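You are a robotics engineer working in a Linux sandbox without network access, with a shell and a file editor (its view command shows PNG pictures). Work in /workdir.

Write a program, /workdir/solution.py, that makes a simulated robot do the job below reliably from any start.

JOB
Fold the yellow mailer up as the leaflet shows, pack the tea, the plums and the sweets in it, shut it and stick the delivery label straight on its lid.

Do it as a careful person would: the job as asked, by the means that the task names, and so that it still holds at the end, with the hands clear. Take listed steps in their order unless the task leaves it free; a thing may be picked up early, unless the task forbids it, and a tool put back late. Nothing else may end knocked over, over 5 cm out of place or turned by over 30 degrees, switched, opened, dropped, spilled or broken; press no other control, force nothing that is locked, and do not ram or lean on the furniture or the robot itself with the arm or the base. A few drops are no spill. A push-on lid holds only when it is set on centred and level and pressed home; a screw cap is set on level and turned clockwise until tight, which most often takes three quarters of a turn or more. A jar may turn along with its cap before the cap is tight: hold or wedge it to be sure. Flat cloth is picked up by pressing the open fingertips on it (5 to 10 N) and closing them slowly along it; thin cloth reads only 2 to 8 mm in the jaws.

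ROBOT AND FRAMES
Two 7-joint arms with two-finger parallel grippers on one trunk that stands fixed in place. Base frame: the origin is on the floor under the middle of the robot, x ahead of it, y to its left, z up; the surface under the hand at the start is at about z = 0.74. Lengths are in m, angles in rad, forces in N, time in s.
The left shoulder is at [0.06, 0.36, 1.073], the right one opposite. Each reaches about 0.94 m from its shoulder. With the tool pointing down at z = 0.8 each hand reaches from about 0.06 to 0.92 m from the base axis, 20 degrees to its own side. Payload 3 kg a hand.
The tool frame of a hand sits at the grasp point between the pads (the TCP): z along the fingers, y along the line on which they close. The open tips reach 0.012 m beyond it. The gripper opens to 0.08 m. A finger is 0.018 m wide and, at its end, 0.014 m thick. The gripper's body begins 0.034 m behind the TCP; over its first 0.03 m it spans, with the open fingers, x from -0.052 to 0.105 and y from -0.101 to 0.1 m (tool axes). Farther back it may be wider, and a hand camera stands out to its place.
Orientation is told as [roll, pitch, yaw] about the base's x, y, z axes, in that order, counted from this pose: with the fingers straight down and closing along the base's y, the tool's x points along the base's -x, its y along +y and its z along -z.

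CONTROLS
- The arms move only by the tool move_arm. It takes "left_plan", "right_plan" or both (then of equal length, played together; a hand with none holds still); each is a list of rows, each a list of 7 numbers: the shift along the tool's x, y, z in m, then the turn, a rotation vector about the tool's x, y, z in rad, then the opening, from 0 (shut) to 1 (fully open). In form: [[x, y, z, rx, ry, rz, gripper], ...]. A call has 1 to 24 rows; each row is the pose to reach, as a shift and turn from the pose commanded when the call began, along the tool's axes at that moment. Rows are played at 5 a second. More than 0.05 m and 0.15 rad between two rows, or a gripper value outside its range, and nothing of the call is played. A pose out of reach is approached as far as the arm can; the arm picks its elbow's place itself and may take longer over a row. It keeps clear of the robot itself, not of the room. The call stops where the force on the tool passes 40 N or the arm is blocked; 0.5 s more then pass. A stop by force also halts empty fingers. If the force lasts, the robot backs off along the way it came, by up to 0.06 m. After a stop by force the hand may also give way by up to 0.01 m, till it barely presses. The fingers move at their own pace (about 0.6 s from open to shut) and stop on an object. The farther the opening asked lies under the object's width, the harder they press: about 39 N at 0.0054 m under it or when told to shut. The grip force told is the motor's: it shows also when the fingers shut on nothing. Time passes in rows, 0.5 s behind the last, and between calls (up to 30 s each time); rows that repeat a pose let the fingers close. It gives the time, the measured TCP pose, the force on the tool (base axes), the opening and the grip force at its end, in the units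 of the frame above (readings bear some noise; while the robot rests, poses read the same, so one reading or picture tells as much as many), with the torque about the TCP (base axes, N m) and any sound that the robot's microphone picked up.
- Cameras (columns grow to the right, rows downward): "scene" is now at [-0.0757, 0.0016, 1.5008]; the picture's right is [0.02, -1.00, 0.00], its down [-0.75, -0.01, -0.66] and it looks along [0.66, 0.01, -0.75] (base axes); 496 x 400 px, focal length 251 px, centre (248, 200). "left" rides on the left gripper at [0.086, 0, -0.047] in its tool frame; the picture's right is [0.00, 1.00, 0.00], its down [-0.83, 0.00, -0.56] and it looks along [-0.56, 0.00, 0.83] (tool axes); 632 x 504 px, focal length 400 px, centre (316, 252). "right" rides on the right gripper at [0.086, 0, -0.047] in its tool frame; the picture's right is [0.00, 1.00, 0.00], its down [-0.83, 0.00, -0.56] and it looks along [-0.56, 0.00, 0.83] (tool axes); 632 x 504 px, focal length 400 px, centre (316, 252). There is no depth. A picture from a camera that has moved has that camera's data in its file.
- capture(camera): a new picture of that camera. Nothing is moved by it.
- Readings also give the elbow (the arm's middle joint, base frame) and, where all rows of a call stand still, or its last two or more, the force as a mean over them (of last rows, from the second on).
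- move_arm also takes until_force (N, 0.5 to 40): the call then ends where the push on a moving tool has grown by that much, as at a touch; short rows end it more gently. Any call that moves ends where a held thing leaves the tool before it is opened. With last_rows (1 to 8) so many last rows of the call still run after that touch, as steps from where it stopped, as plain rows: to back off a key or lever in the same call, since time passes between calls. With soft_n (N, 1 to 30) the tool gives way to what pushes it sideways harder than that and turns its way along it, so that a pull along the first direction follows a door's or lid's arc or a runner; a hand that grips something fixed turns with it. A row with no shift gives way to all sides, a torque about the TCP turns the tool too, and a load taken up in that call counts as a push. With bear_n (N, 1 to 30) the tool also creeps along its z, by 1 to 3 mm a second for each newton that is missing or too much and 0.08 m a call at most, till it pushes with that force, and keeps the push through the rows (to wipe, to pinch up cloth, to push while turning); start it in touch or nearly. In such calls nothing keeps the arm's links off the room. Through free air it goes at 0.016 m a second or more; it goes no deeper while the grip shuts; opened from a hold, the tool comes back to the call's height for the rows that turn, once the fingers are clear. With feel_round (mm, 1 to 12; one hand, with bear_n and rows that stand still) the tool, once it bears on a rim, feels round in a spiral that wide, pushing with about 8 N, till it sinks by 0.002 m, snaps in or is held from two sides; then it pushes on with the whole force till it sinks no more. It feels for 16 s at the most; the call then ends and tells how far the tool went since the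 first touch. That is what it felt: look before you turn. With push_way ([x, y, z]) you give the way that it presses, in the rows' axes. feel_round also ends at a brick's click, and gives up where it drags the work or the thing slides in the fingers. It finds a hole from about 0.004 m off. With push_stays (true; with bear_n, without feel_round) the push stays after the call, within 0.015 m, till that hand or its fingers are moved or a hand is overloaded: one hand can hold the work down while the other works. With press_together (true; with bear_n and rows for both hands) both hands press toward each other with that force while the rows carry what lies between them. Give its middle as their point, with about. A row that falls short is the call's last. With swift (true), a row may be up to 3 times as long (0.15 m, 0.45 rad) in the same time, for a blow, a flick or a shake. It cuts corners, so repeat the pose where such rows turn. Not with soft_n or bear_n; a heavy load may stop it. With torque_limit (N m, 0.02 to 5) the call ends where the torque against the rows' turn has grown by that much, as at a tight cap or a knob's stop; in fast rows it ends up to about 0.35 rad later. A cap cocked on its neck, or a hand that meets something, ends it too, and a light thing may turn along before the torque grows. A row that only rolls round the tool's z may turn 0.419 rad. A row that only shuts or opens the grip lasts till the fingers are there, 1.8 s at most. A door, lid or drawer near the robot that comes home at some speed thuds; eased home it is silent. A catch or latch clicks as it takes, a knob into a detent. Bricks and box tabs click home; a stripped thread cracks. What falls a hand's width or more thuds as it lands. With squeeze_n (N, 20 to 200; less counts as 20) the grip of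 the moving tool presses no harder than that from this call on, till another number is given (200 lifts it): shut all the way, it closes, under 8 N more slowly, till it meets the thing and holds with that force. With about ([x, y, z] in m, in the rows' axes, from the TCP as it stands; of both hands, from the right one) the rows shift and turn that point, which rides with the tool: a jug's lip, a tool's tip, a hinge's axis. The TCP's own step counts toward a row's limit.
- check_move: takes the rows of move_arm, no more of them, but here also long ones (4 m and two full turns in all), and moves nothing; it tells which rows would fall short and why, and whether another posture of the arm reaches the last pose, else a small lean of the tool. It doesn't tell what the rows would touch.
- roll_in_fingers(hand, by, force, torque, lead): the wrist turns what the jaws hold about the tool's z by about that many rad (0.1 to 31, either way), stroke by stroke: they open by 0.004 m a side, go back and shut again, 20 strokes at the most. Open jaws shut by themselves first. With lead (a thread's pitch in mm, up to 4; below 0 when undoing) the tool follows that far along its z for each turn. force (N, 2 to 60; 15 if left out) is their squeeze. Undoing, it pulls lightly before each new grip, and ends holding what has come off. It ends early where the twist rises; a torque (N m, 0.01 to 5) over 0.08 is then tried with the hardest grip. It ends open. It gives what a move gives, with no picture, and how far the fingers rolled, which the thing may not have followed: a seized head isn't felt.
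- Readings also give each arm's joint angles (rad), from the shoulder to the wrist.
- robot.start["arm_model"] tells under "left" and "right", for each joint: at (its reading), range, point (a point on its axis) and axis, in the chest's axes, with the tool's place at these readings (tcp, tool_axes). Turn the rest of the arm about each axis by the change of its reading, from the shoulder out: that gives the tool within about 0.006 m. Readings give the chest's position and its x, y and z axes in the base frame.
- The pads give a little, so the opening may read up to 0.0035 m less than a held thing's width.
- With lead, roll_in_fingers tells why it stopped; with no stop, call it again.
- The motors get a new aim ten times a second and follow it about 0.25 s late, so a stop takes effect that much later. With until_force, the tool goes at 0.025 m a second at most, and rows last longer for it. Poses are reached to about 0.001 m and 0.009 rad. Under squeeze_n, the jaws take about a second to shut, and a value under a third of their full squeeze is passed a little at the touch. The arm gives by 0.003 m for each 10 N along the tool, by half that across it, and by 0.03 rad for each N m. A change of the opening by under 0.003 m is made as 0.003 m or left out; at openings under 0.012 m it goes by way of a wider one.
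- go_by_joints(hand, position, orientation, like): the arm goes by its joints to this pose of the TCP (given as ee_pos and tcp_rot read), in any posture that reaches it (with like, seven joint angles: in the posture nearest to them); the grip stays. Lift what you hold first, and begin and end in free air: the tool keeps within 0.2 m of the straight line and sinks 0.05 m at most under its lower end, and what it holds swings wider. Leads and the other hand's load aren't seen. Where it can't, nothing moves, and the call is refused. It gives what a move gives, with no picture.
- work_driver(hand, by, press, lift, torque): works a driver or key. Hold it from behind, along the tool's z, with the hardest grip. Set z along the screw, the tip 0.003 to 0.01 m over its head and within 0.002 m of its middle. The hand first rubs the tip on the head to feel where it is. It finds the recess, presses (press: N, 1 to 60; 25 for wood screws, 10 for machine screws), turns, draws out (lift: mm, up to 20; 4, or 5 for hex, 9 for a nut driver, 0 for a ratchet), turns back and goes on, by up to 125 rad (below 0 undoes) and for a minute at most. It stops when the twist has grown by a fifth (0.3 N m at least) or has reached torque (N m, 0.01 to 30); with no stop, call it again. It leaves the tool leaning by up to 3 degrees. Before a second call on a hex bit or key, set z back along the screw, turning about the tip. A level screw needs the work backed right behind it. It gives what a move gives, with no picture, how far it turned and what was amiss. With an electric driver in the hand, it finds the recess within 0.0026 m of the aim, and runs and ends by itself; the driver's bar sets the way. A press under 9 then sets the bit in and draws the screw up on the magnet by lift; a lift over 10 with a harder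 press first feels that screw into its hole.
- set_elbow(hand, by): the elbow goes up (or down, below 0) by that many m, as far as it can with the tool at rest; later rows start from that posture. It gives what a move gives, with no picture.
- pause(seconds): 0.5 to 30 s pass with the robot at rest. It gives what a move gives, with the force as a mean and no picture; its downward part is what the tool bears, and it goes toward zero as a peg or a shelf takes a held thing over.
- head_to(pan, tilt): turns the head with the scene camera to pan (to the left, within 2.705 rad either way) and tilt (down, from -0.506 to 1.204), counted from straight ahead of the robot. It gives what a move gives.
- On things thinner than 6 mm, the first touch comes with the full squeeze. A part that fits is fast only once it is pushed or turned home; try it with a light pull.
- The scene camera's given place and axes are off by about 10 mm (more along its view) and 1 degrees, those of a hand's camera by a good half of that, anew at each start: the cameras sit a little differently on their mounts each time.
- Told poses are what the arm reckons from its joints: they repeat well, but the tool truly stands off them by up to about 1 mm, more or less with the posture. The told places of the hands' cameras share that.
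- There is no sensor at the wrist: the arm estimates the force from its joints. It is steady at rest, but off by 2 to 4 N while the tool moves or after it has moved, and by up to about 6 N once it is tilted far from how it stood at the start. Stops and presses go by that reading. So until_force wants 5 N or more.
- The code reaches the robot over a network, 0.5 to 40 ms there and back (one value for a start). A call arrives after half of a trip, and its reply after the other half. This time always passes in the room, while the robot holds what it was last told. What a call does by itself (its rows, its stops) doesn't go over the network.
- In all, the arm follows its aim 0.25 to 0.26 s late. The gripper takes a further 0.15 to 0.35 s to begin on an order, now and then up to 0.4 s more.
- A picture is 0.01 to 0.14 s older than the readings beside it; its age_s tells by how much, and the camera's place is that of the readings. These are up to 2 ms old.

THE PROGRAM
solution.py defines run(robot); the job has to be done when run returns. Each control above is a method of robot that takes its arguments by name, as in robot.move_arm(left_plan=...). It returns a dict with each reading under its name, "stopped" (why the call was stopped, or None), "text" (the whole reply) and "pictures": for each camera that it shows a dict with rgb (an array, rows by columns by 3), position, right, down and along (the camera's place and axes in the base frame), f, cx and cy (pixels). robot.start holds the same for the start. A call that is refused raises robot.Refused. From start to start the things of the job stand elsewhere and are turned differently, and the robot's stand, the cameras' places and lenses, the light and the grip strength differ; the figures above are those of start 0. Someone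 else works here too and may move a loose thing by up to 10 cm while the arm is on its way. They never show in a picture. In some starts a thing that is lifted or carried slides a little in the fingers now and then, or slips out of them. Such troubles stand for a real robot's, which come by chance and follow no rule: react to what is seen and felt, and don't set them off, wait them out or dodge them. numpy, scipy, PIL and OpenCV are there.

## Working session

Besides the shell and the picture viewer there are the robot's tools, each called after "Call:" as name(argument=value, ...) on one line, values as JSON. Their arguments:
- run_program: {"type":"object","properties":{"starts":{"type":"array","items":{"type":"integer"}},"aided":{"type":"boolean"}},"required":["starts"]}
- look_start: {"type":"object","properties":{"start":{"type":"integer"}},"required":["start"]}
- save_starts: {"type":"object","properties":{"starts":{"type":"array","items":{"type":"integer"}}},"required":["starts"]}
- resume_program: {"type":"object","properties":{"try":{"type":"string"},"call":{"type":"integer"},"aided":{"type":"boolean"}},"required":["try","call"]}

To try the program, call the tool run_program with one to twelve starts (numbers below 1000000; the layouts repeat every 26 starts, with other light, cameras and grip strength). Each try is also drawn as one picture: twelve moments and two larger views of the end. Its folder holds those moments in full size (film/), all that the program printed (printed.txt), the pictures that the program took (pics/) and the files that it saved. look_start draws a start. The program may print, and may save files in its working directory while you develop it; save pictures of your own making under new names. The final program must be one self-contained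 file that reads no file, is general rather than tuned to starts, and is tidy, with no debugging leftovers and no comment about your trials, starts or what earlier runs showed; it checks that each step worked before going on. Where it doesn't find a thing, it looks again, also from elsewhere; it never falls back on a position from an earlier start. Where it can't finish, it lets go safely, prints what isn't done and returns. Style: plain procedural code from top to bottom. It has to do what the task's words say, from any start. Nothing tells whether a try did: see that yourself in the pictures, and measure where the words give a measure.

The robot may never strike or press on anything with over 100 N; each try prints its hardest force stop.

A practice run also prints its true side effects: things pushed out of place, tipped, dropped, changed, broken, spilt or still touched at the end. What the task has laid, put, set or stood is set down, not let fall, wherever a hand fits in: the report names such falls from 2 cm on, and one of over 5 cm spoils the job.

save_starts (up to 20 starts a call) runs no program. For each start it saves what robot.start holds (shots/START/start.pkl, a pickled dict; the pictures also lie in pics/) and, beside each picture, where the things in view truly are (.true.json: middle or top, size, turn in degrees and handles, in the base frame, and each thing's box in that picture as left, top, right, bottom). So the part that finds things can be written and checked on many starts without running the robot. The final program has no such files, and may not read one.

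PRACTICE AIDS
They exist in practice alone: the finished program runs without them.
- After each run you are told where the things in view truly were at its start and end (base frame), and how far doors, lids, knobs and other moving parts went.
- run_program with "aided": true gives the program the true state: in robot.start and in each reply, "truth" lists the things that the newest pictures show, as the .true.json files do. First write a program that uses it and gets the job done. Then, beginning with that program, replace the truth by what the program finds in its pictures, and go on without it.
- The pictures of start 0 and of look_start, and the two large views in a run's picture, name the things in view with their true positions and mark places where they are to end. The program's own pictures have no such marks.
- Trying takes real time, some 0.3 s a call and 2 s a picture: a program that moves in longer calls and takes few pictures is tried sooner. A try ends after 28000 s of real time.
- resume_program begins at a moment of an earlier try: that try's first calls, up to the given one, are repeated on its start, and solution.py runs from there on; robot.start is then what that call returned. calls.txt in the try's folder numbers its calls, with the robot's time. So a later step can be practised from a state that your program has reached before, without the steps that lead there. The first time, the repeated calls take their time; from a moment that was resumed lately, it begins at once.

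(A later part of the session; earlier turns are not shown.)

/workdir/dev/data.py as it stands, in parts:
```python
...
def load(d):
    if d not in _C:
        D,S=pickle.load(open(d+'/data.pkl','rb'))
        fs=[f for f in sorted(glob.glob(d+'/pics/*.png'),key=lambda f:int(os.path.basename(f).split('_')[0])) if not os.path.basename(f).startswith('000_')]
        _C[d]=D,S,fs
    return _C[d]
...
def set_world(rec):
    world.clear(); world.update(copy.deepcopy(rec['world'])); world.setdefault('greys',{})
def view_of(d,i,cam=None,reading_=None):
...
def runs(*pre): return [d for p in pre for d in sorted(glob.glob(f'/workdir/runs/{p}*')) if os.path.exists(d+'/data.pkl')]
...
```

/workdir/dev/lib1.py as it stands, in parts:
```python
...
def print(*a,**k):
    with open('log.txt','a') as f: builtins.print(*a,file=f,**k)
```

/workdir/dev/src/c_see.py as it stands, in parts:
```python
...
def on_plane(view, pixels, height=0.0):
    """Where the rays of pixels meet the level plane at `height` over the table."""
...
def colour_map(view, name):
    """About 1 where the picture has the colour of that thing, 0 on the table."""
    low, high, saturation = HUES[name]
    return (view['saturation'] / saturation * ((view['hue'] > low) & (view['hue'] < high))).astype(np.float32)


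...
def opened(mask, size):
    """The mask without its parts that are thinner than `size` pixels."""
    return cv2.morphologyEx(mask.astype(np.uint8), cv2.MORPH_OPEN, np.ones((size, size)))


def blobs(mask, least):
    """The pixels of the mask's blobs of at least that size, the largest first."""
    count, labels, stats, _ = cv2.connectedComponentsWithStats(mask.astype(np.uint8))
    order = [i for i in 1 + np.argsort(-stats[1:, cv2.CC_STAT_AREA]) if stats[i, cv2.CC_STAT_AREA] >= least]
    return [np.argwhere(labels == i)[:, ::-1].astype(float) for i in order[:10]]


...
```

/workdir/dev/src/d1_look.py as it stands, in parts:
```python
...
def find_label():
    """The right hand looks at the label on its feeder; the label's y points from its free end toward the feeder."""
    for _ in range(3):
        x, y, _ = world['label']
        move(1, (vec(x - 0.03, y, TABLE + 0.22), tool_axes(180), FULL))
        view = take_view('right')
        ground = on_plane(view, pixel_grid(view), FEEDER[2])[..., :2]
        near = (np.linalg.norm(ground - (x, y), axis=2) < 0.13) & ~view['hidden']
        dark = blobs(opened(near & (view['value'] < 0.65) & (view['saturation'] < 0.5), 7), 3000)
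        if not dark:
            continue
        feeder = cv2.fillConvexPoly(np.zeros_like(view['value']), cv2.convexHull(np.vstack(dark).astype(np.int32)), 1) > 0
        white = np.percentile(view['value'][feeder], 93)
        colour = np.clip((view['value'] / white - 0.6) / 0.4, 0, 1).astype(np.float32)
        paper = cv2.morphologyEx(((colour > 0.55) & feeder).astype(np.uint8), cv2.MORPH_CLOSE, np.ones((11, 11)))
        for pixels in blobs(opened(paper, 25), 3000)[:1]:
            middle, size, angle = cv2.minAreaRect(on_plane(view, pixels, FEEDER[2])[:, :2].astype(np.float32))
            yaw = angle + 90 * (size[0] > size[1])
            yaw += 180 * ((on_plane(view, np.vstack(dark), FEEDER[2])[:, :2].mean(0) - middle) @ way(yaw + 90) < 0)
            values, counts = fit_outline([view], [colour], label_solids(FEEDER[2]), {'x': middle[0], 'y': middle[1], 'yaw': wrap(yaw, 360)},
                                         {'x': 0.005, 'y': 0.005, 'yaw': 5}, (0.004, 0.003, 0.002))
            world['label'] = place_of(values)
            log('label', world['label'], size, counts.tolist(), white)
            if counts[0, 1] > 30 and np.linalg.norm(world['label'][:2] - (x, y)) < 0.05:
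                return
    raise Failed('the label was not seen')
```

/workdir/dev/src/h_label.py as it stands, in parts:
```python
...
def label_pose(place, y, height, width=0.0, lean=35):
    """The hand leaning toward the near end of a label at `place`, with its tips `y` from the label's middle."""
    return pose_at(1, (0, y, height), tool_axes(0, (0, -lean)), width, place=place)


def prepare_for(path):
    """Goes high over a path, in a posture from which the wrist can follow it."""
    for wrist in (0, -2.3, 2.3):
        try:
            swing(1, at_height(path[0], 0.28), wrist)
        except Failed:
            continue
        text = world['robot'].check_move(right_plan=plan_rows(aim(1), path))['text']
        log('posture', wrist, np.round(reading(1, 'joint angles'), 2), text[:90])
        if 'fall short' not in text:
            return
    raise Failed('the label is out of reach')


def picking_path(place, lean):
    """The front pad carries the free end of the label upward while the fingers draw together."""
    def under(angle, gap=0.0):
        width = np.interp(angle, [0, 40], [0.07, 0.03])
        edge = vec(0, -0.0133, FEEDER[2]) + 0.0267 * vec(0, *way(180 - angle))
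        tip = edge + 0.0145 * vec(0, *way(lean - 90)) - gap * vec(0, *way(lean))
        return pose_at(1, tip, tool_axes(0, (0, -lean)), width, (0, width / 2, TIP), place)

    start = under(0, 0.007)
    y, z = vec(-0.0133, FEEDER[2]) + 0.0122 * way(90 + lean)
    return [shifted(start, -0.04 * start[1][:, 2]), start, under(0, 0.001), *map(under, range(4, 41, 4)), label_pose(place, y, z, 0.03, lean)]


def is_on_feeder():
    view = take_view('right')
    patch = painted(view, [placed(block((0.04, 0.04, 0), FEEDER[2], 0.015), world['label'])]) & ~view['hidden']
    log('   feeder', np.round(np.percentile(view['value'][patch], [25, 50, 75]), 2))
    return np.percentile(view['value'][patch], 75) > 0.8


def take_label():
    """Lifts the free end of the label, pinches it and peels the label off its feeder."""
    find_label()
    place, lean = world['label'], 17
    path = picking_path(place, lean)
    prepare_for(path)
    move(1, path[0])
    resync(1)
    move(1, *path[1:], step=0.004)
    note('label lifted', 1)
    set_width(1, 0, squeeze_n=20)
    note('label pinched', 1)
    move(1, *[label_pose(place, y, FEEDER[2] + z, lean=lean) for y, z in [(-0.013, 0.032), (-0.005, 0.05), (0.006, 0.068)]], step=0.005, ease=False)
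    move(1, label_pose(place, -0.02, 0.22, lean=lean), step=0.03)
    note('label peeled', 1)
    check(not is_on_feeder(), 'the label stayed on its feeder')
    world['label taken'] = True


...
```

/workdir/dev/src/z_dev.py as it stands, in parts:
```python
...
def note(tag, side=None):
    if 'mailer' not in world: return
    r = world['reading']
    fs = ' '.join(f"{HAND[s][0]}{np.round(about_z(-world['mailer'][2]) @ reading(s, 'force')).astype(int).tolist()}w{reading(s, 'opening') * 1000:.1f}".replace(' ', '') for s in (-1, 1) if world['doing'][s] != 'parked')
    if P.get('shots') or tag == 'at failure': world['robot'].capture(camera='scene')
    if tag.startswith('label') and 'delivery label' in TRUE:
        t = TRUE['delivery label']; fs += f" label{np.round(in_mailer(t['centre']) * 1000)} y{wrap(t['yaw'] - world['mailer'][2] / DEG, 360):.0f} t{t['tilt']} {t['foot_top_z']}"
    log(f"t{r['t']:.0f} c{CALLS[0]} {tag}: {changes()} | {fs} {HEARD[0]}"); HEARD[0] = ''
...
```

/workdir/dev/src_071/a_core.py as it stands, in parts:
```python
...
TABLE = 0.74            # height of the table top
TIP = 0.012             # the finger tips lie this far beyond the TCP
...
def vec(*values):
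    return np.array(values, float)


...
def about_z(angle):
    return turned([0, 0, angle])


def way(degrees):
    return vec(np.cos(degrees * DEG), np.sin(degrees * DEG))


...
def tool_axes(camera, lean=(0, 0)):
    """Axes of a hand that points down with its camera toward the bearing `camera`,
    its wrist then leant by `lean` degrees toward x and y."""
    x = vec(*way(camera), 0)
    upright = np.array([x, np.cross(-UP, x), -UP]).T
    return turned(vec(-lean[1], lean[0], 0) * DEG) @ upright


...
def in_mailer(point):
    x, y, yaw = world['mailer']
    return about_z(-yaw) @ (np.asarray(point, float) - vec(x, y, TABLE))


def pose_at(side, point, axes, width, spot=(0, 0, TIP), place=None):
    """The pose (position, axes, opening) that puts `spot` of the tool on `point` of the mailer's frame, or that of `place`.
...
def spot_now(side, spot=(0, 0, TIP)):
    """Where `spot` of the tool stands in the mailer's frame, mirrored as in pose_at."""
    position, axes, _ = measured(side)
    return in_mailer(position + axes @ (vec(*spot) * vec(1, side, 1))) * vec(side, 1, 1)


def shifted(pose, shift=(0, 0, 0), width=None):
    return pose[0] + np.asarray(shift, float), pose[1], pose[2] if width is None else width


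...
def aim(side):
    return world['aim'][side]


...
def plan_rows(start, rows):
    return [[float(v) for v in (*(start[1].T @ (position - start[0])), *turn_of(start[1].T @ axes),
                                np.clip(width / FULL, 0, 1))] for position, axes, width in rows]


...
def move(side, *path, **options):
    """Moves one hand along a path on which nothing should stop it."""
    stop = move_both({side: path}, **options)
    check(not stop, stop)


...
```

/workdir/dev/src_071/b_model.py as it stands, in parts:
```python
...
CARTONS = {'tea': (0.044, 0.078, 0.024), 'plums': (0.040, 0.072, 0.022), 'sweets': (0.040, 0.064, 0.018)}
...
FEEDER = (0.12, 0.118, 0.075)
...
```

```bash
cd /workdir; python3 -c "
import json,numpy as np
L=json.load(open('dev/layouts.json'))
for k,l in L.items():
    out=[]
    for n in ('tea','plums','sweets'):
        d=np.array(l[n][:2])-[0.06,0.36]; r=np.linalg.norm(d); b=np.degrees(np.arctan2(d[1],d[0]))
        out.append('%s r=%.2f (%.2f,%.2f) w%3.0f'%(n[0],r,*l[n][:2],abs((l[n][2]-b+90)%180-90)))
    print(k,l['edge'],l['m'],' | '.join(out),'lab',l['label'])
"
```

```text
0 0.285 [0.602, 0.081, -40.0] t r=0.61 (0.65,0.50) w  8 | p r=0.44 (0.50,0.36) w 74 | s r=0.58 (0.64,0.40) w 35 lab [0.485, -0.379, -95.0]
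1 0.33499999999999996 [0.476, -0.002, -68.0] t r=0.73 (0.78,0.22) w 24 | p r=0.64 (0.68,0.20) w 71 | s r=0.53 (0.59,0.32) w 31 lab [0.664, -0.417, -76.0]
2 0.33499999999999996 [0.528, -0.043, -104.0] t r=0.67 (0.73,0.33) w 63 | p r=0.46 (0.50,0.24) w 83 | s r=0.53 (0.59,0.35) w 40 lab [0.684, -0.313, -88.0]
3 0.235 [0.382, 0.125, -122.0] t r=0.54 (0.57,0.54) w 75 | p r=0.25 (0.31,0.34) w 49 | s r=0.37 (0.43,0.41) w 88 lab [0.412, -0.296, -99.0]
4 0.285 [0.381, 0.141, -100.0] t r=0.54 (0.58,0.48) w 52 | p r=0.56 (0.62,0.30) w 45 | s r=0.40 (0.44,0.47) w 14 lab [0.479, -0.214, -125.0]
5 0.385 [0.532, 0.042, -116.0] t r=0.56 (0.61,0.46) w 60 | p r=0.45 (0.50,0.32) w 21 | s r=0.61 (0.67,0.31) w 47 lab [0.741, -0.333, -77.0]
6 0.285 [0.479, 0.103, -109.0] t r=0.65 (0.71,0.45) w 76 | p r=0.45 (0.51,0.38) w 71 | s r=0.62 (0.68,0.35) w 42 lab [0.64, -0.239, -89.0]
7 0.285 [0.483, -0.07, -92.0] t r=0.57 (0.60,0.19) w 13 | p r=0.55 (0.60,0.30) w 81 | s r=0.39 (0.43,0.24) w 36 lab [0.54, -0.504, -68.0]
8 0.285 [0.391, -0.046, -86.0] t r=0.52 (0.55,0.18) w 46 | p r=0.47 (0.53,0.30) w 19 | s r=0.62 (0.66,0.20) w  5 lab [0.514, -0.402, -69.0]
9 0.285 [0.377, 0.015, -92.0] t r=0.61 (0.65,0.20) w 19 | p r=0.45 (0.49,0.24) w 33 | s r=0.47 (0.53,0.38) w 41 lab [0.579, -0.371, -106.0]
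10 0.285 [0.539, 0.039, 131.0] t r=0.62 (0.68,0.33) w 53 | p r=0.41 (0.46,0.45) w 65 | s r=0.33 (0.39,0.31) w 63 lab [0.488, -0.322, -120.0]
11 0.285 [0.477, 0.037, -5.0] t r=0.55 (0.61,0.43) w 80 | p r=0.37 (0.43,0.38) w 33 | s r=0.40 (0.44,0.48) w 81 lab [0.474, -0.246, -98.0]
12 0.33499999999999996 [0.612, -0.054, 80.0] t r=0.42 (0.47,0.28) w  2 | p r=0.47 (0.49,0.19) w 76 | s r=0.54 (0.59,0.29) w 59 lab [0.646, -0.343, -112.0]
13 0.285 [0.51, 0.083, -41.0] t r=0.58 (0.64,0.42) w 85 | p r=0.38 (0.43,0.46) w 85 | s r=0.68 (0.72,0.49) w  3 lab [0.455, -0.315, -72.0]
14 0.33499999999999996 [0.586, -0.004, -12.0] t r=0.55 (0.60,0.34) w 74 | p r=0.54 (0.59,0.43) w 63 | s r=0.37 (0.40,0.23) w 78 lab [0.599, -0.348, -59.0]
15 0.33499999999999996 [0.609, -0.11, -44.0] t r=0.67 (0.73,0.25) w 71 | p r=0.49 (0.50,0.14) w 79 | s r=0.57 (0.61,0.18) w 22 lab [0.461, -0.5, -68.0]
16 0.285 [0.401, 0.136, -110.0] t r=0.50 (0.56,0.38) w 49 | p r=0.46 (0.49,0.54) w 56 | s r=0.31 (0.37,0.37) w 28 lab [0.537, -0.215, -123.0]
17 0.235 [0.4, 0.154, -102.0] t r=0.50 (0.54,0.49) w 12 | p r=0.36 (0.39,0.51) w 33 | s r=0.58 (0.64,0.39) w 47 lab [0.423, -0.104, -121.0]
18 0.235 [0.451, -0.092, -7.0] t r=0.56 (0.60,0.25) w 83 | p r=0.33 (0.38,0.44) w 74 | s r=0.27 (0.31,0.25) w 89 lab [0.57, -0.345, -116.0]
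19 0.285 [0.465, -0.028, -21.0] t r=0.70 (0.75,0.25) w 13 | p r=0.43 (0.49,0.39) w 51 | s r=0.31 (0.37,0.36) w  4 lab [0.535, -0.358, -75.0]
20 0.385 [0.565, -0.143, 90.0] t r=0.75 (0.77,0.11) w 15 | p r=0.50 (0.56,0.33) w 90 | s r=0.49 (0.52,0.21) w 76 lab [0.531, -0.468, -75.0]
21 0.285 [0.566, 0.152, 157.0] t r=0.59 (0.65,0.35) w 26 | p r=0.40 (0.45,0.43) w  2 | s r=0.59 (0.64,0.45) w 10 lab [0.434, -0.322, -125.0]
22 0.235 [0.46, 0.097, -97.0] t r=0.58 (0.63,0.43) w 53 | p r=0.26 (0.32,0.36) w 55 | s r=0.53 (0.55,0.55) w  3 lab [0.541, -0.235, -77.0]
23 0.33499999999999996 [0.539, 0.122, -74.0] t r=0.54 (0.60,0.36) w 78 | p r=0.49 (0.54,0.46) w 50 | s r=0.71 (0.76,0.51) w 50 lab [0.69, -0.156, -58.0]
24 0.385 [0.565, -0.158, 109.0] t r=0.76 (0.81,0.34) w 18 | p r=0.61 (0.65,0.20) w 70 | s r=0.57 (0.63,0.31) w 72 lab [0.735, -0.409, -111.0]
25 0.235 [0.395, -0.03, -87.0] t r=0.54 (0.58,0.19) w 28 | p r=0.49 (0.55,0.41) w 89 | s r=0.37 (0.43,0.30) w 13 lab [0.455, -0.39, -63.0]
```

```bash
cd /workdir; grep -hE "in hand|tray|share" runs/07[12]_*/log.txt | tr -s ' ' | cut -c1-110 | head -70; cat dev/data.py; cat dev/r6.py
```

```text
 in hand [12.3 -3. ] False
 share tea 0.144
 tray tea[-38, 4, 15]
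 in hand [0 0] True
 share plums 0.104
 tray tea[-38, 4, 15] plums[41, 5, 14]
 in hand [-3.3 -5.2] False
 share sweets 0.192
 tray tea[-50, 5, 15] plums[50, 5, 14] sweets[2, 7, 12]
 in hand [ 9.5 -4.4] False
 share tea 0.141
 tray tea[-40, 2, 15]
 in hand [11. -2.7] False
 share plums 0.12
 tray tea[-39, 2, 15] plums[41, 3, 14]
 in hand [-1. -0.7] False
 share sweets 0.182
 tray tea[-49, 2, 15] plums[51, 4, 14] sweets[2, 2, 12]
 share tea 0.0
 in hand [-11.5 -2.2] False
 share tea 0.13
 tray tea[-39, 3, 15]
 in hand [0 0] True
 share plums 0.111
 tray tea[-39, 3, 15] plums[41, 5, 14]
 in hand [ 0.7 -0.2] False
 share sweets 0.168
 tray tea[-57, 3, 15] plums[51, 5, 14] sweets[2, 3, 12]
# offline access to recorded runs: exec this file; load(dir) -> DATA; views_of(dir, rec)
import glob,pickle,json,time,sys,os,numpy as np
from PIL import Image
for f in sorted(glob.glob('/workdir/dev/src/*.py')): exec(compile(open(f).read(),f,'exec'))
log=lambda *a: None
_C={}
def load(d):
    if d not in _C:
        D,S=pickle.load(open(d+'/data.pkl','rb'))
        fs=[f for f in sorted(glob.glob(d+'/pics/*.png'),key=lambda f:int(os.path.basename(f).split('_')[0])) if not os.path.basename(f).startswith('000_')]
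        _C[d]=D,S,fs
    return _C[d]
def picture_of(f):
    j=json.load(open(f[:-4]+'.json')); j['rgb']=np.array(Image.open(f).convert('RGB')); return j
def set_world(rec):
    world.clear(); world.update(copy.deepcopy(rec['world'])); world.setdefault('greys',{})
def view_of(d,i,cam=None,reading_=None):
    D,S,fs=load(d)
    cam=cam or S[i]['camera']; assert cam in fs[i],(cam,fs[i])
    world['reading']=reading_ or S[i]['reading']
    pic=picture_of(fs[i])
    class R:
        def capture(s,camera): return {'pictures':{camera:pic}}
    world['robot']=R()
    v=take_view(cam); v['rgb']=pic['rgb']; v['file']=fs[i]; return v
def views_of(d,rec):
    set_world(rec); return [view_of(d,i) for i in rec['shots']]
def true_values(rec):
    T=rec['true']; t=T['yellow mailer']
    true={k:T[k]['now'] for k in rec['world']['folds'] if k in T and 'now' in T[k]}
    true['rock']=t['tilt'] if t['tilt']>3 else 0
    back=0.058*(1-np.cos(true['rock']*DEG))*way(t['yaw']+90)
    true.update(x=t['centre'][0]-back[0],y=t['centre'][1]-back[1],yaw=t['yaw']); return true
def runs(*pre): return [d for p in pre for d in sorted(glob.glob(f'/workdir/runs/{p}*')) if os.path.exists(d+'/data.pkl')]
def sheet(ims,cols,name='/workdir/m1.png',w=None):
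    w=w or max(i.shape[1] for i in ims); ims=[cv2.resize(i,(w,int(w*i.shape[0]/i.shape[1])),interpolation=cv2.INTER_AREA) for i in ims]; h=max(i.shape[0] for i in ims)
    W=np.zeros((h*((len(ims)+cols-1)//cols),w*cols,3),np.uint8)
    for k,i in enumerate(ims): W[(k//cols)*h:(k//cols)*h+i.shape[0],(k%cols)*w:(k%cols+1)*w]=i if i.ndim==3 else i[...,None]
    Image.fromarray(W).save(name)
def bright(rgb): return (255*(rgb/255.)**0.7).astype(np.uint8)
_note = note
def note(tag, side=None):
    if tag.startswith('label'):
        for c in ('left', 'right'): world['robot'].capture(camera=c)
    _note(tag, side)
def job():
    global LID_TOP
    LID_TOP = 0.003
    yield 'finding the things', survey, (), ()
    yield 'label', stick_label, (), ()
def attempt(step, *a, panels=()): return step(*a)
```

```bash
cd /workdir; grep -hE "label|feeder|posture" runs/072_start{35,39,42}/log.txt | tr -s ' ' | cut -c1-170 | head -70
```

```text
label [ 0.5808 -0.3719 -1.8514] (0.06007460132241249, 0.07483791559934616) [[54, 54]] 1.6100999
 label err [1.8 0.1] -0.1
label [ 0.581 -0.3717 -1.8514] (0.060058604925870895, 0.07934817671775818) [[56, 56]] 1.5856923
posture 0 [-0.23 -0.22 0.24 2.51 -0.06 0.56 -1.24] every row is in reach
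t909 c518 label lifted: M[0,-1,0]t0 | r[-1,-1,-1]w29.8 label[449. 103. 75.] y-10 t0 [0.815, 0.816] 
t911 c519 label pinched: M[0,-1,0]t0 | r[-1,-1,-1]w0.0 label[449. 103. 75.] y-10 t0 [0.815, 0.816] 
t916 c521 label peeled: M[0,-1,0]t0 | r[0,-1,-2]w0.0 label[449. 103. 75.] y-10 t0 [0.815, 0.816] 
 feeder [1.5 1.56 1.57]
 FAILED stick_label () the label stayed on its feeder
label [ 0.5908 -0.3762 -1.8342] (0.06386343389749527, 0.08029729872941971) [[56, 56]] 1.5984154
posture 0 [-0.19 -0.19 0.18 2.48 -0.08 0.56 -1.25] every row is in reach
t935 c537 label lifted: M[1,-1,-0]t0 | r[-2,0,-3]w29.6 label[452. 111. 80.] y-10 t8 [0.815, 0.825] 
t937 c538 label pinched: M[1,-1,-0]t0 | r[-1,2,7]w0.4 label[449. 102. 99.] y-10 t70 [0.815, 0.862] 
t942 c540 label peeled: M[1,-1,-0]t0 | r[0,0,-2]w0.4 label[447. 92. 189.] y-10 t75 [0.891, 0.968] 
 feeder [0.49 0.5 0.51]
posture 0 [ 1.25 0.15 -0.46 2.12 -0.74 0.62 -0.12] every row is in reach
t947 c545 label over: M[1,-1,-0]t0 | r[0,0,-3]w0.4 label[ 21. 17. 110.] y-0 t58 [0.816, 0.884] 
t952 c546 label touching: M[1,-1,-0]t0 | r[0,-1,-1]w0.4 label[22. 7. 77.] y-0 t8 [0.803, 0.83] 
t955 c547 label down: M[1,-1,-0]t0 | r[-1,-2,6]w0.4 label[21. 9. 75.] y-0 t2 [0.801, 0.828] 
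t956 c548 label opened: M[1,-1,-0]t0 | r[-1,-3,0]w30.0 label[22. 4. 74.] y-1 t2 [0.801, 0.826] 
t960 c549 label pinned: M[1,-1,-0]t0 | r[-1,-4,2]w29.8 label[22. 4. 74.] y-1 t2 [0.801, 0.826] 
t963 c550 label peeled: M[1,-1,-0]t0 | r[-1,-1,0]w78.1 label[21. -9. 62.] y-2 t2 [0.8, 0.804] 
t964 c551 label off: M[1,-1,-0]t0 | r[2,-2,-3]w78.1 label[21. -9. 62.] y-2 t2 [0.8, 0.804] 
 label seen [21.2 2.7] [61.5 80.5] 0.0
t976 c561 label pressed: M[0,9,1]t0 | r[0,-1,0]w22.0 label[21. 2. 62.] y-1 t2 [0.8, 0.804] 
t983 c565 label pressed: M[0,9,1]t0 | r[2,-2,1]w22.0 label[21. 2. 62.] y-1 t2 [0.8, 0.804] 
t990 c569 label pressed: M[0,9,1]t0 | r[1,-3,0]w22.0 label[21. 2. 62.] y-1 t2 [0.8, 0.804] 
 label seen [21. 3.] [62. 81.] 0.0
t998 c578 label end: M[0,9,2]t0 | label[21. 3. 62.] y-0 t2 [0.8, 0.804] 
t998 c578 DONE sticking the label on
label [ 0.4548 -0.3148 -1.2559] (0.07440025359392166, 0.06017085537314415) [[54, 54]] 1.4377557
 label err [-0.2 0.2] 0.0
label [ 0.4547 -0.3148 -1.2559] (0.08056491613388062, 0.06011512503027916) [[54, 54]] 1.5650017
posture 0 [ 0.06 -0.64 0.03 2.87 0.14 0.62 -1.9 ] every row is in reach
t802 c435 label lifted: M[0,0,0]t0 | r[-1,-1,0]w29.8 label[ 368. -213. 75.] y0 t0 [0.815, 0.815] 
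t804 c436 label pinched: M[0,0,0]t0 | r[-1,-1,0]w0.0 label[ 368. -213. 75.] y0 t0 [0.815, 0.815] 
t809 c438 label peeled: M[0,0,0]t0 | r[-1,-2,0]w0.0 label[ 368. -213. 75.] y0 t0 [0.815, 0.815] 
 feeder [1.51 1.55 1.58]
 FAILED stick_label () the label stayed on its feeder
label [ 0.469 -0.309 -1.2371] (0.0802457258105278, 0.06014607101678848) [[56, 55]] 1.6094953
posture 0 [ 0.06 -0.58 0.04 2.83 0.16 0.61 -1.93] every row is in reach
t830 c454 label lifted: M[0,0,0]t0 | r[-1,-1,0]w29.9 label[ 367. -208. 80.] y0 t0 [0.815, 0.825] 
t832 c455 label pinched: M[0,0,0]t0 | r[-2,1,7]w0.3 label[ 367. -217. 99.] y0 t62 [0.815, 0.862] 
t837 c457 label peeled: M[0,0,0]t0 | r[-2,-2,-1]w0.3 label[ 367. -227. 192.] y0 t75 [0.894, 0.971] 
 feeder [0.5 0.51 0.52]
posture 0 [ 0.88 0.22 -0.16 2.08 -0.62 0.34 -0.62] every row is in reach
t843 c462 label over: M[0,0,0]t0 | r[-2,-3,3]w0.3 label[ 19. 15. 114.] y0 t58 [0.82, 0.887] 
t848 c463 label touching: M[0,0,0]t0 | r[-2,-3,1]w0.3 label[20. 4. 78.] y0 t19 [0.803, 0.834] 
t851 c464 label down: M[0,0,0]t0 | r[-1,1,5]w0.3 label[20. 8. 75.] y0 t2 [0.801, 0.828] 
t853 c465 label opened: M[0,0,0]t0 | r[1,0,0]w30.3 label[19. 3. 85.] y0 t51 [0.802, 0.848] 
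t856 c466 label pinned: M[0,0,0]t0 | r[2,0,2]w30.4 label[19. 5. 86.] y0 t56 [0.802, 0.85] 
t860 c467 label peeled: M[0,0,0]t0 | r[1,0,1]w77.9 label[18. -1. 62.] y0 t2 [0.8, 0.804] 
t861 c468 label off: M[0,0,0]t0 | r[1,0,0]w77.9 label[18. -1. 62.] y0 t2 [0.8, 0.804] 
 label seen [18.8 -2. ] [81. 61.5] 90.0
t873 c478 label pressed: M[1,-1,0]t0 | r[0,-1,2]w21.8 label[19. -1. 62.] y0 t2 [0.8, 0.804] 
t881 c482 label pressed: M[1,-1,0]t0 | r[-1,-2,1]w21.8 label[19. -1. 62.] y0 t2 [0.8, 0.804] 
t888 c486 label pressed: M[1,-1,0]t0 | r[0,-1,2]w21.8 label[19. -1. 62.] y0 t2 [0.8, 0.804] 
 label seen [19.2 -2. ] [81. 61.5] 90.0
t896 c495 label end: M[2,-1,0]t0 | label[20. -2. 62.] y0 t2 [0.8, 0.804] 
t896 c495 DONE sticking the label on
label [ 0.5454 -0.2184 -2.1373] (0.06358516216278076, 0.0685715451836586) [[54, 33]] 1.6647292
 label err [ 8.4 -3.4] 0.5
```

```bash
cd /workdir; cat > /tmp/l1.py <<'E'
exec(open('/workdir/dev/data.py').read())
for d in runs('072_start35','072_start39','072_start46','072_start42'):
    D,S,fs=load(d); last=None
    print(d)
    for i,s in enumerate(S):
        for t in s['truth'] or []:
            if t['name']=='delivery label':
                c=tuple(np.round(t['centre'],4))
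                if c!=last: print('  ',i,s['call'],s['camera'],c,t['yaw'],t['tilt'],os.path.basename(fs[i])); last=c
E
python3 /tmp/l1.py; grep -hE "label|feeder|posture" runs/072_start46/log.txt | tr -s ' ' | cut -c1-170 | head -8
```

```text
/workdir/runs/072_start35
   0 3 scene (np.float64(0.579), np.float64(-0.372), np.float64(0.815)) -106.0 0 003_scene.png
   99 522 right (np.float64(0.589), np.float64(-0.376), np.float64(0.815)) -105.0 0 564_right.png
   105 541 right (np.float64(0.579), np.float64(-0.373), np.float64(0.929)) -105.0 75 583_right.png
   106 554 scene (np.float64(0.515), np.float64(0.06), np.float64(0.802)) -97.0 2 596_scene.png
   111 574 scene (np.float64(0.516), np.float64(0.06), np.float64(0.802)) -97.0 2 616_scene.png
/workdir/runs/072_start39
   0 3 scene (np.float64(0.455), np.float64(-0.315), np.float64(0.815)) -72.0 0 003_scene.png
   81 439 right (np.float64(0.469), np.float64(-0.309), np.float64(0.815)) -71.0 0 478_right.png
   87 458 right (np.float64(0.457), np.float64(-0.313), np.float64(0.932)) -71.0 75 497_right.png
   88 471 scene (np.float64(0.559), np.float64(0.09), np.float64(0.802)) -71.0 2 511_scene.png
/workdir/runs/072_start46
   0 3 scene (np.float64(0.531), np.float64(-0.468), np.float64(0.815)) -75.0 0 003_scene.png
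   121 595 right (np.float64(0.517), np.float64(-0.471), np.float64(0.937)) -75.0 75 638_right.png
   122 608 scene (np.float64(0.515), np.float64(-0.003), np.float64(0.802)) -97.0 2 651_scene.png
   127 628 scene (np.float64(0.516), np.float64(-0.003), np.float64(0.802)) -97.0 2 671_scene.png
/workdir/runs/072_start42
   0 3 scene (np.float64(0.537), np.float64(-0.215), np.float64(0.815)) -123.0 0 003_scene.png
label [ 0.5314 -0.4679 -1.3132] (0.07726632803678513, 0.06028828024864197) [[55, 55]] 1.457379
 label err [0.4 0.1] -0.2
label [ 0.531 -0.4676 -1.3111] (0.08061159402132034, 0.060357317328453064) [[55, 55]] 1.4473264
posture 0 [ 0.26 -0.37 -0.55 2.6 -0.07 0.6 -2.06] every row is in reach
t1027 c591 label lifted: M[-1,-0,-0]t0 | r[-2,0,1]w30.4 label[479. 71. 85.] y22 t14 [0.815, 0.836] 
t1032 c592 label pinched: M[-1,-0,-0]t0 | r[-2,-2,0]w0.3 label[478. 77. 89.] y22 t3 [0.815, 0.843] 
t1037 c594 label peeled: M[-1,-0,-0]t0 | r[-2,0,0]w0.3 label[485. 55. 197.] y22 t75 [0.898, 0.976] 
 feeder [0.5 0.51 0.53]
```

```bash
cd /workdir; cp -r dev/src dev/src_072; python3 - <<'E'
import re
def sub(f,a,b,n=1):
    p='/workdir/dev/src/'+f; s=open(p).read(); assert s.count(a)>=1,(f,a); 
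    if n==1: assert s.count(a)==1,(f,a,s.count(a))
    open(p,'w').write(s.replace(a,b))
open('/workdir/dev/sub.py','w').write('''def sub(f,a,b,n=1):
    p='/workdir/dev/src/'+f; s=open(p).read(); assert s.count(a)>=1,(f,a)
    if n==1: assert s.count(a)==1,(f,a,s.count(a))
    open(p,'w').write(s.replace(a,b))
def between(f,a,b,new):
    p='/workdir/dev/src/'+f; s=open(p).read(); i=s.index(a); j=s.index(b,i) if b else len(s)
    open(p,'w').write(s[:i]+new+s[j:])
''')
exec(open('/workdir/dev/sub.py').read())
sub('a_core.py',"return about_z(-yaw) @ (np.asarray(point, float) - vec(x, y, TABLE))","return (np.asarray(point, float) - vec(x, y, TABLE)) @ about_z(yaw)")
# label
between('h_label.py','def picking_path','def is_on_feeder','''def picking_path(place, lean):
    """The front pad carries the free end of the label upward; then the fingers draw together round it."""
    def under(angle, gap):
        width, depth = np.interp(angle, [30, 60], [0.07, 0.016]), np.interp(angle, [0, 28, 60], [0.0145, 0.02, 0.015])
        edge = vec(0, -0.0133, FEEDER[2]) + 0.0267 * vec(0, *way(180 - angle))
        tip = edge + depth * vec(0, *way(lean - 90)) - gap * vec(0, *way(lean))
        return pose_at(1, tip, tool_axes(0, (0, -lean)), width, (0, width / 2, TIP), place)

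    start = under(0, 0.007)
    rising = [under(angle, np.interp(angle, [0, 8, 40, 60], [0.001, -0.002, -0.002, 0])) for angle in range(0, 61, 2)]
    y, z = vec(-0.0133, FEEDER[2]) + 0.0122 * way(90 + lean)
    return [shifted(start, -0.04 * start[1][:, 2]), start, *rising, label_pose(place, y, z, 0.016, lean)]


''')
sub('h_label.py',"""    move(1, *path[1:], step=0.004)
""","""    move(1, *path[1:18], step=0.004, ease=False)
    note('label raised', 1)
    move(1, *path[18:], step=0.002, ease=False)
""")
sub('h_label.py',"plan_rows(aim(1), path))","plan_rows(aim(1), path[::len(path) // 12 + 1] + path[-1:]))")
sub('d1_look.py',"if counts[0, 1] > 30 and","if counts[0, 1] > max(30, 0.8 * counts[0, 0]) and")
E
cat > /tmp/h1.py <<'E'
exec(open('/workdir/dev/data.py').read())
for d in runs('072_start35','072_start39','072_start46'):
    D,S,fs=load(d)
    for i,s in enumerate(S):
        r=s['reading']
        if s['camera']=='left' and 0.03<r['left_opening']<0.05 and r['left_grip_force']>5:
            rec=[x for x in D if x['call']<=s['call']][-1]; set_world(rec); name=rec['name']
            v=view_of(d,i); w,l,h=CARTONS[name]; tip=spot_now(-1)
            t=[t for t in s['truth'] if t['name']==name]
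            out=[]
            for pixels in blobs(opened((colour_map(v,name)>0.55)&~v['hidden'],7),3000)[:1]:
                for low in (tip[2]+0.007-h,tip[2]+0.007):
                    e=in_mailer(on_plane(v,pixels,low)); out.append(round((np.percentile(e[:,1],0.3)+l/2)*1000,1))
            print(d[-7:],name,np.round(tip*1000),'true',np.round(in_mailer(t[0]['centre'])*1000,1) if t else None,t and t[0]['tilt'],out,len(pixels))
E
python3 /tmp/h1.py
```

```text
start35 tea [ 39. -25.  95.] true [-38.8 -19.2  90. ] 0 [np.float64(-18.1), np.float64(-36.7)] 17598
start35 plums [-40. -25.  96.] true [ 40.5 -19.4  92. ] 0 [np.float64(-18.4), np.float64(-37.1)] 18087
start35 sweets [ -2. -25.  95.] true [  1.4 -19.7  93. ] 1 [np.float64(-18.7), np.float64(-35.5)] 24900
start39 tea [ 40. -25.  96.] true [-40.3 -20.9  92. ] 0 [np.float64(-18.6), np.float64(-34.8)] 22061
start39 plums [-41. -24.  95.] true [ 41.3 -18.9  91. ] 0 [np.float64(-16.9), np.float64(-33.6)] 27485
start39 sweets [ -1. -26.  98.] true [  1.5 -21.8  96. ] 0 [np.float64(-22.0), np.float64(-36.3)] 30096
start46 tea [ 39. -24.  96.] true [-38.6 -18.7  91. ] 1 [np.float64(-19.2), np.float64(-36.6)] 17929
start46 plums [-41. -25.  95.] true [ 40.9 -18.3  90. ] 0 [np.float64(-17.9), np.float64(-35.4)] 18257
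start46 sweets [ -2. -26.  95.] true [  1.9 -20.9  95. ] 0 [np.float64(-18.5), np.float64(-35.0)] 26015
```

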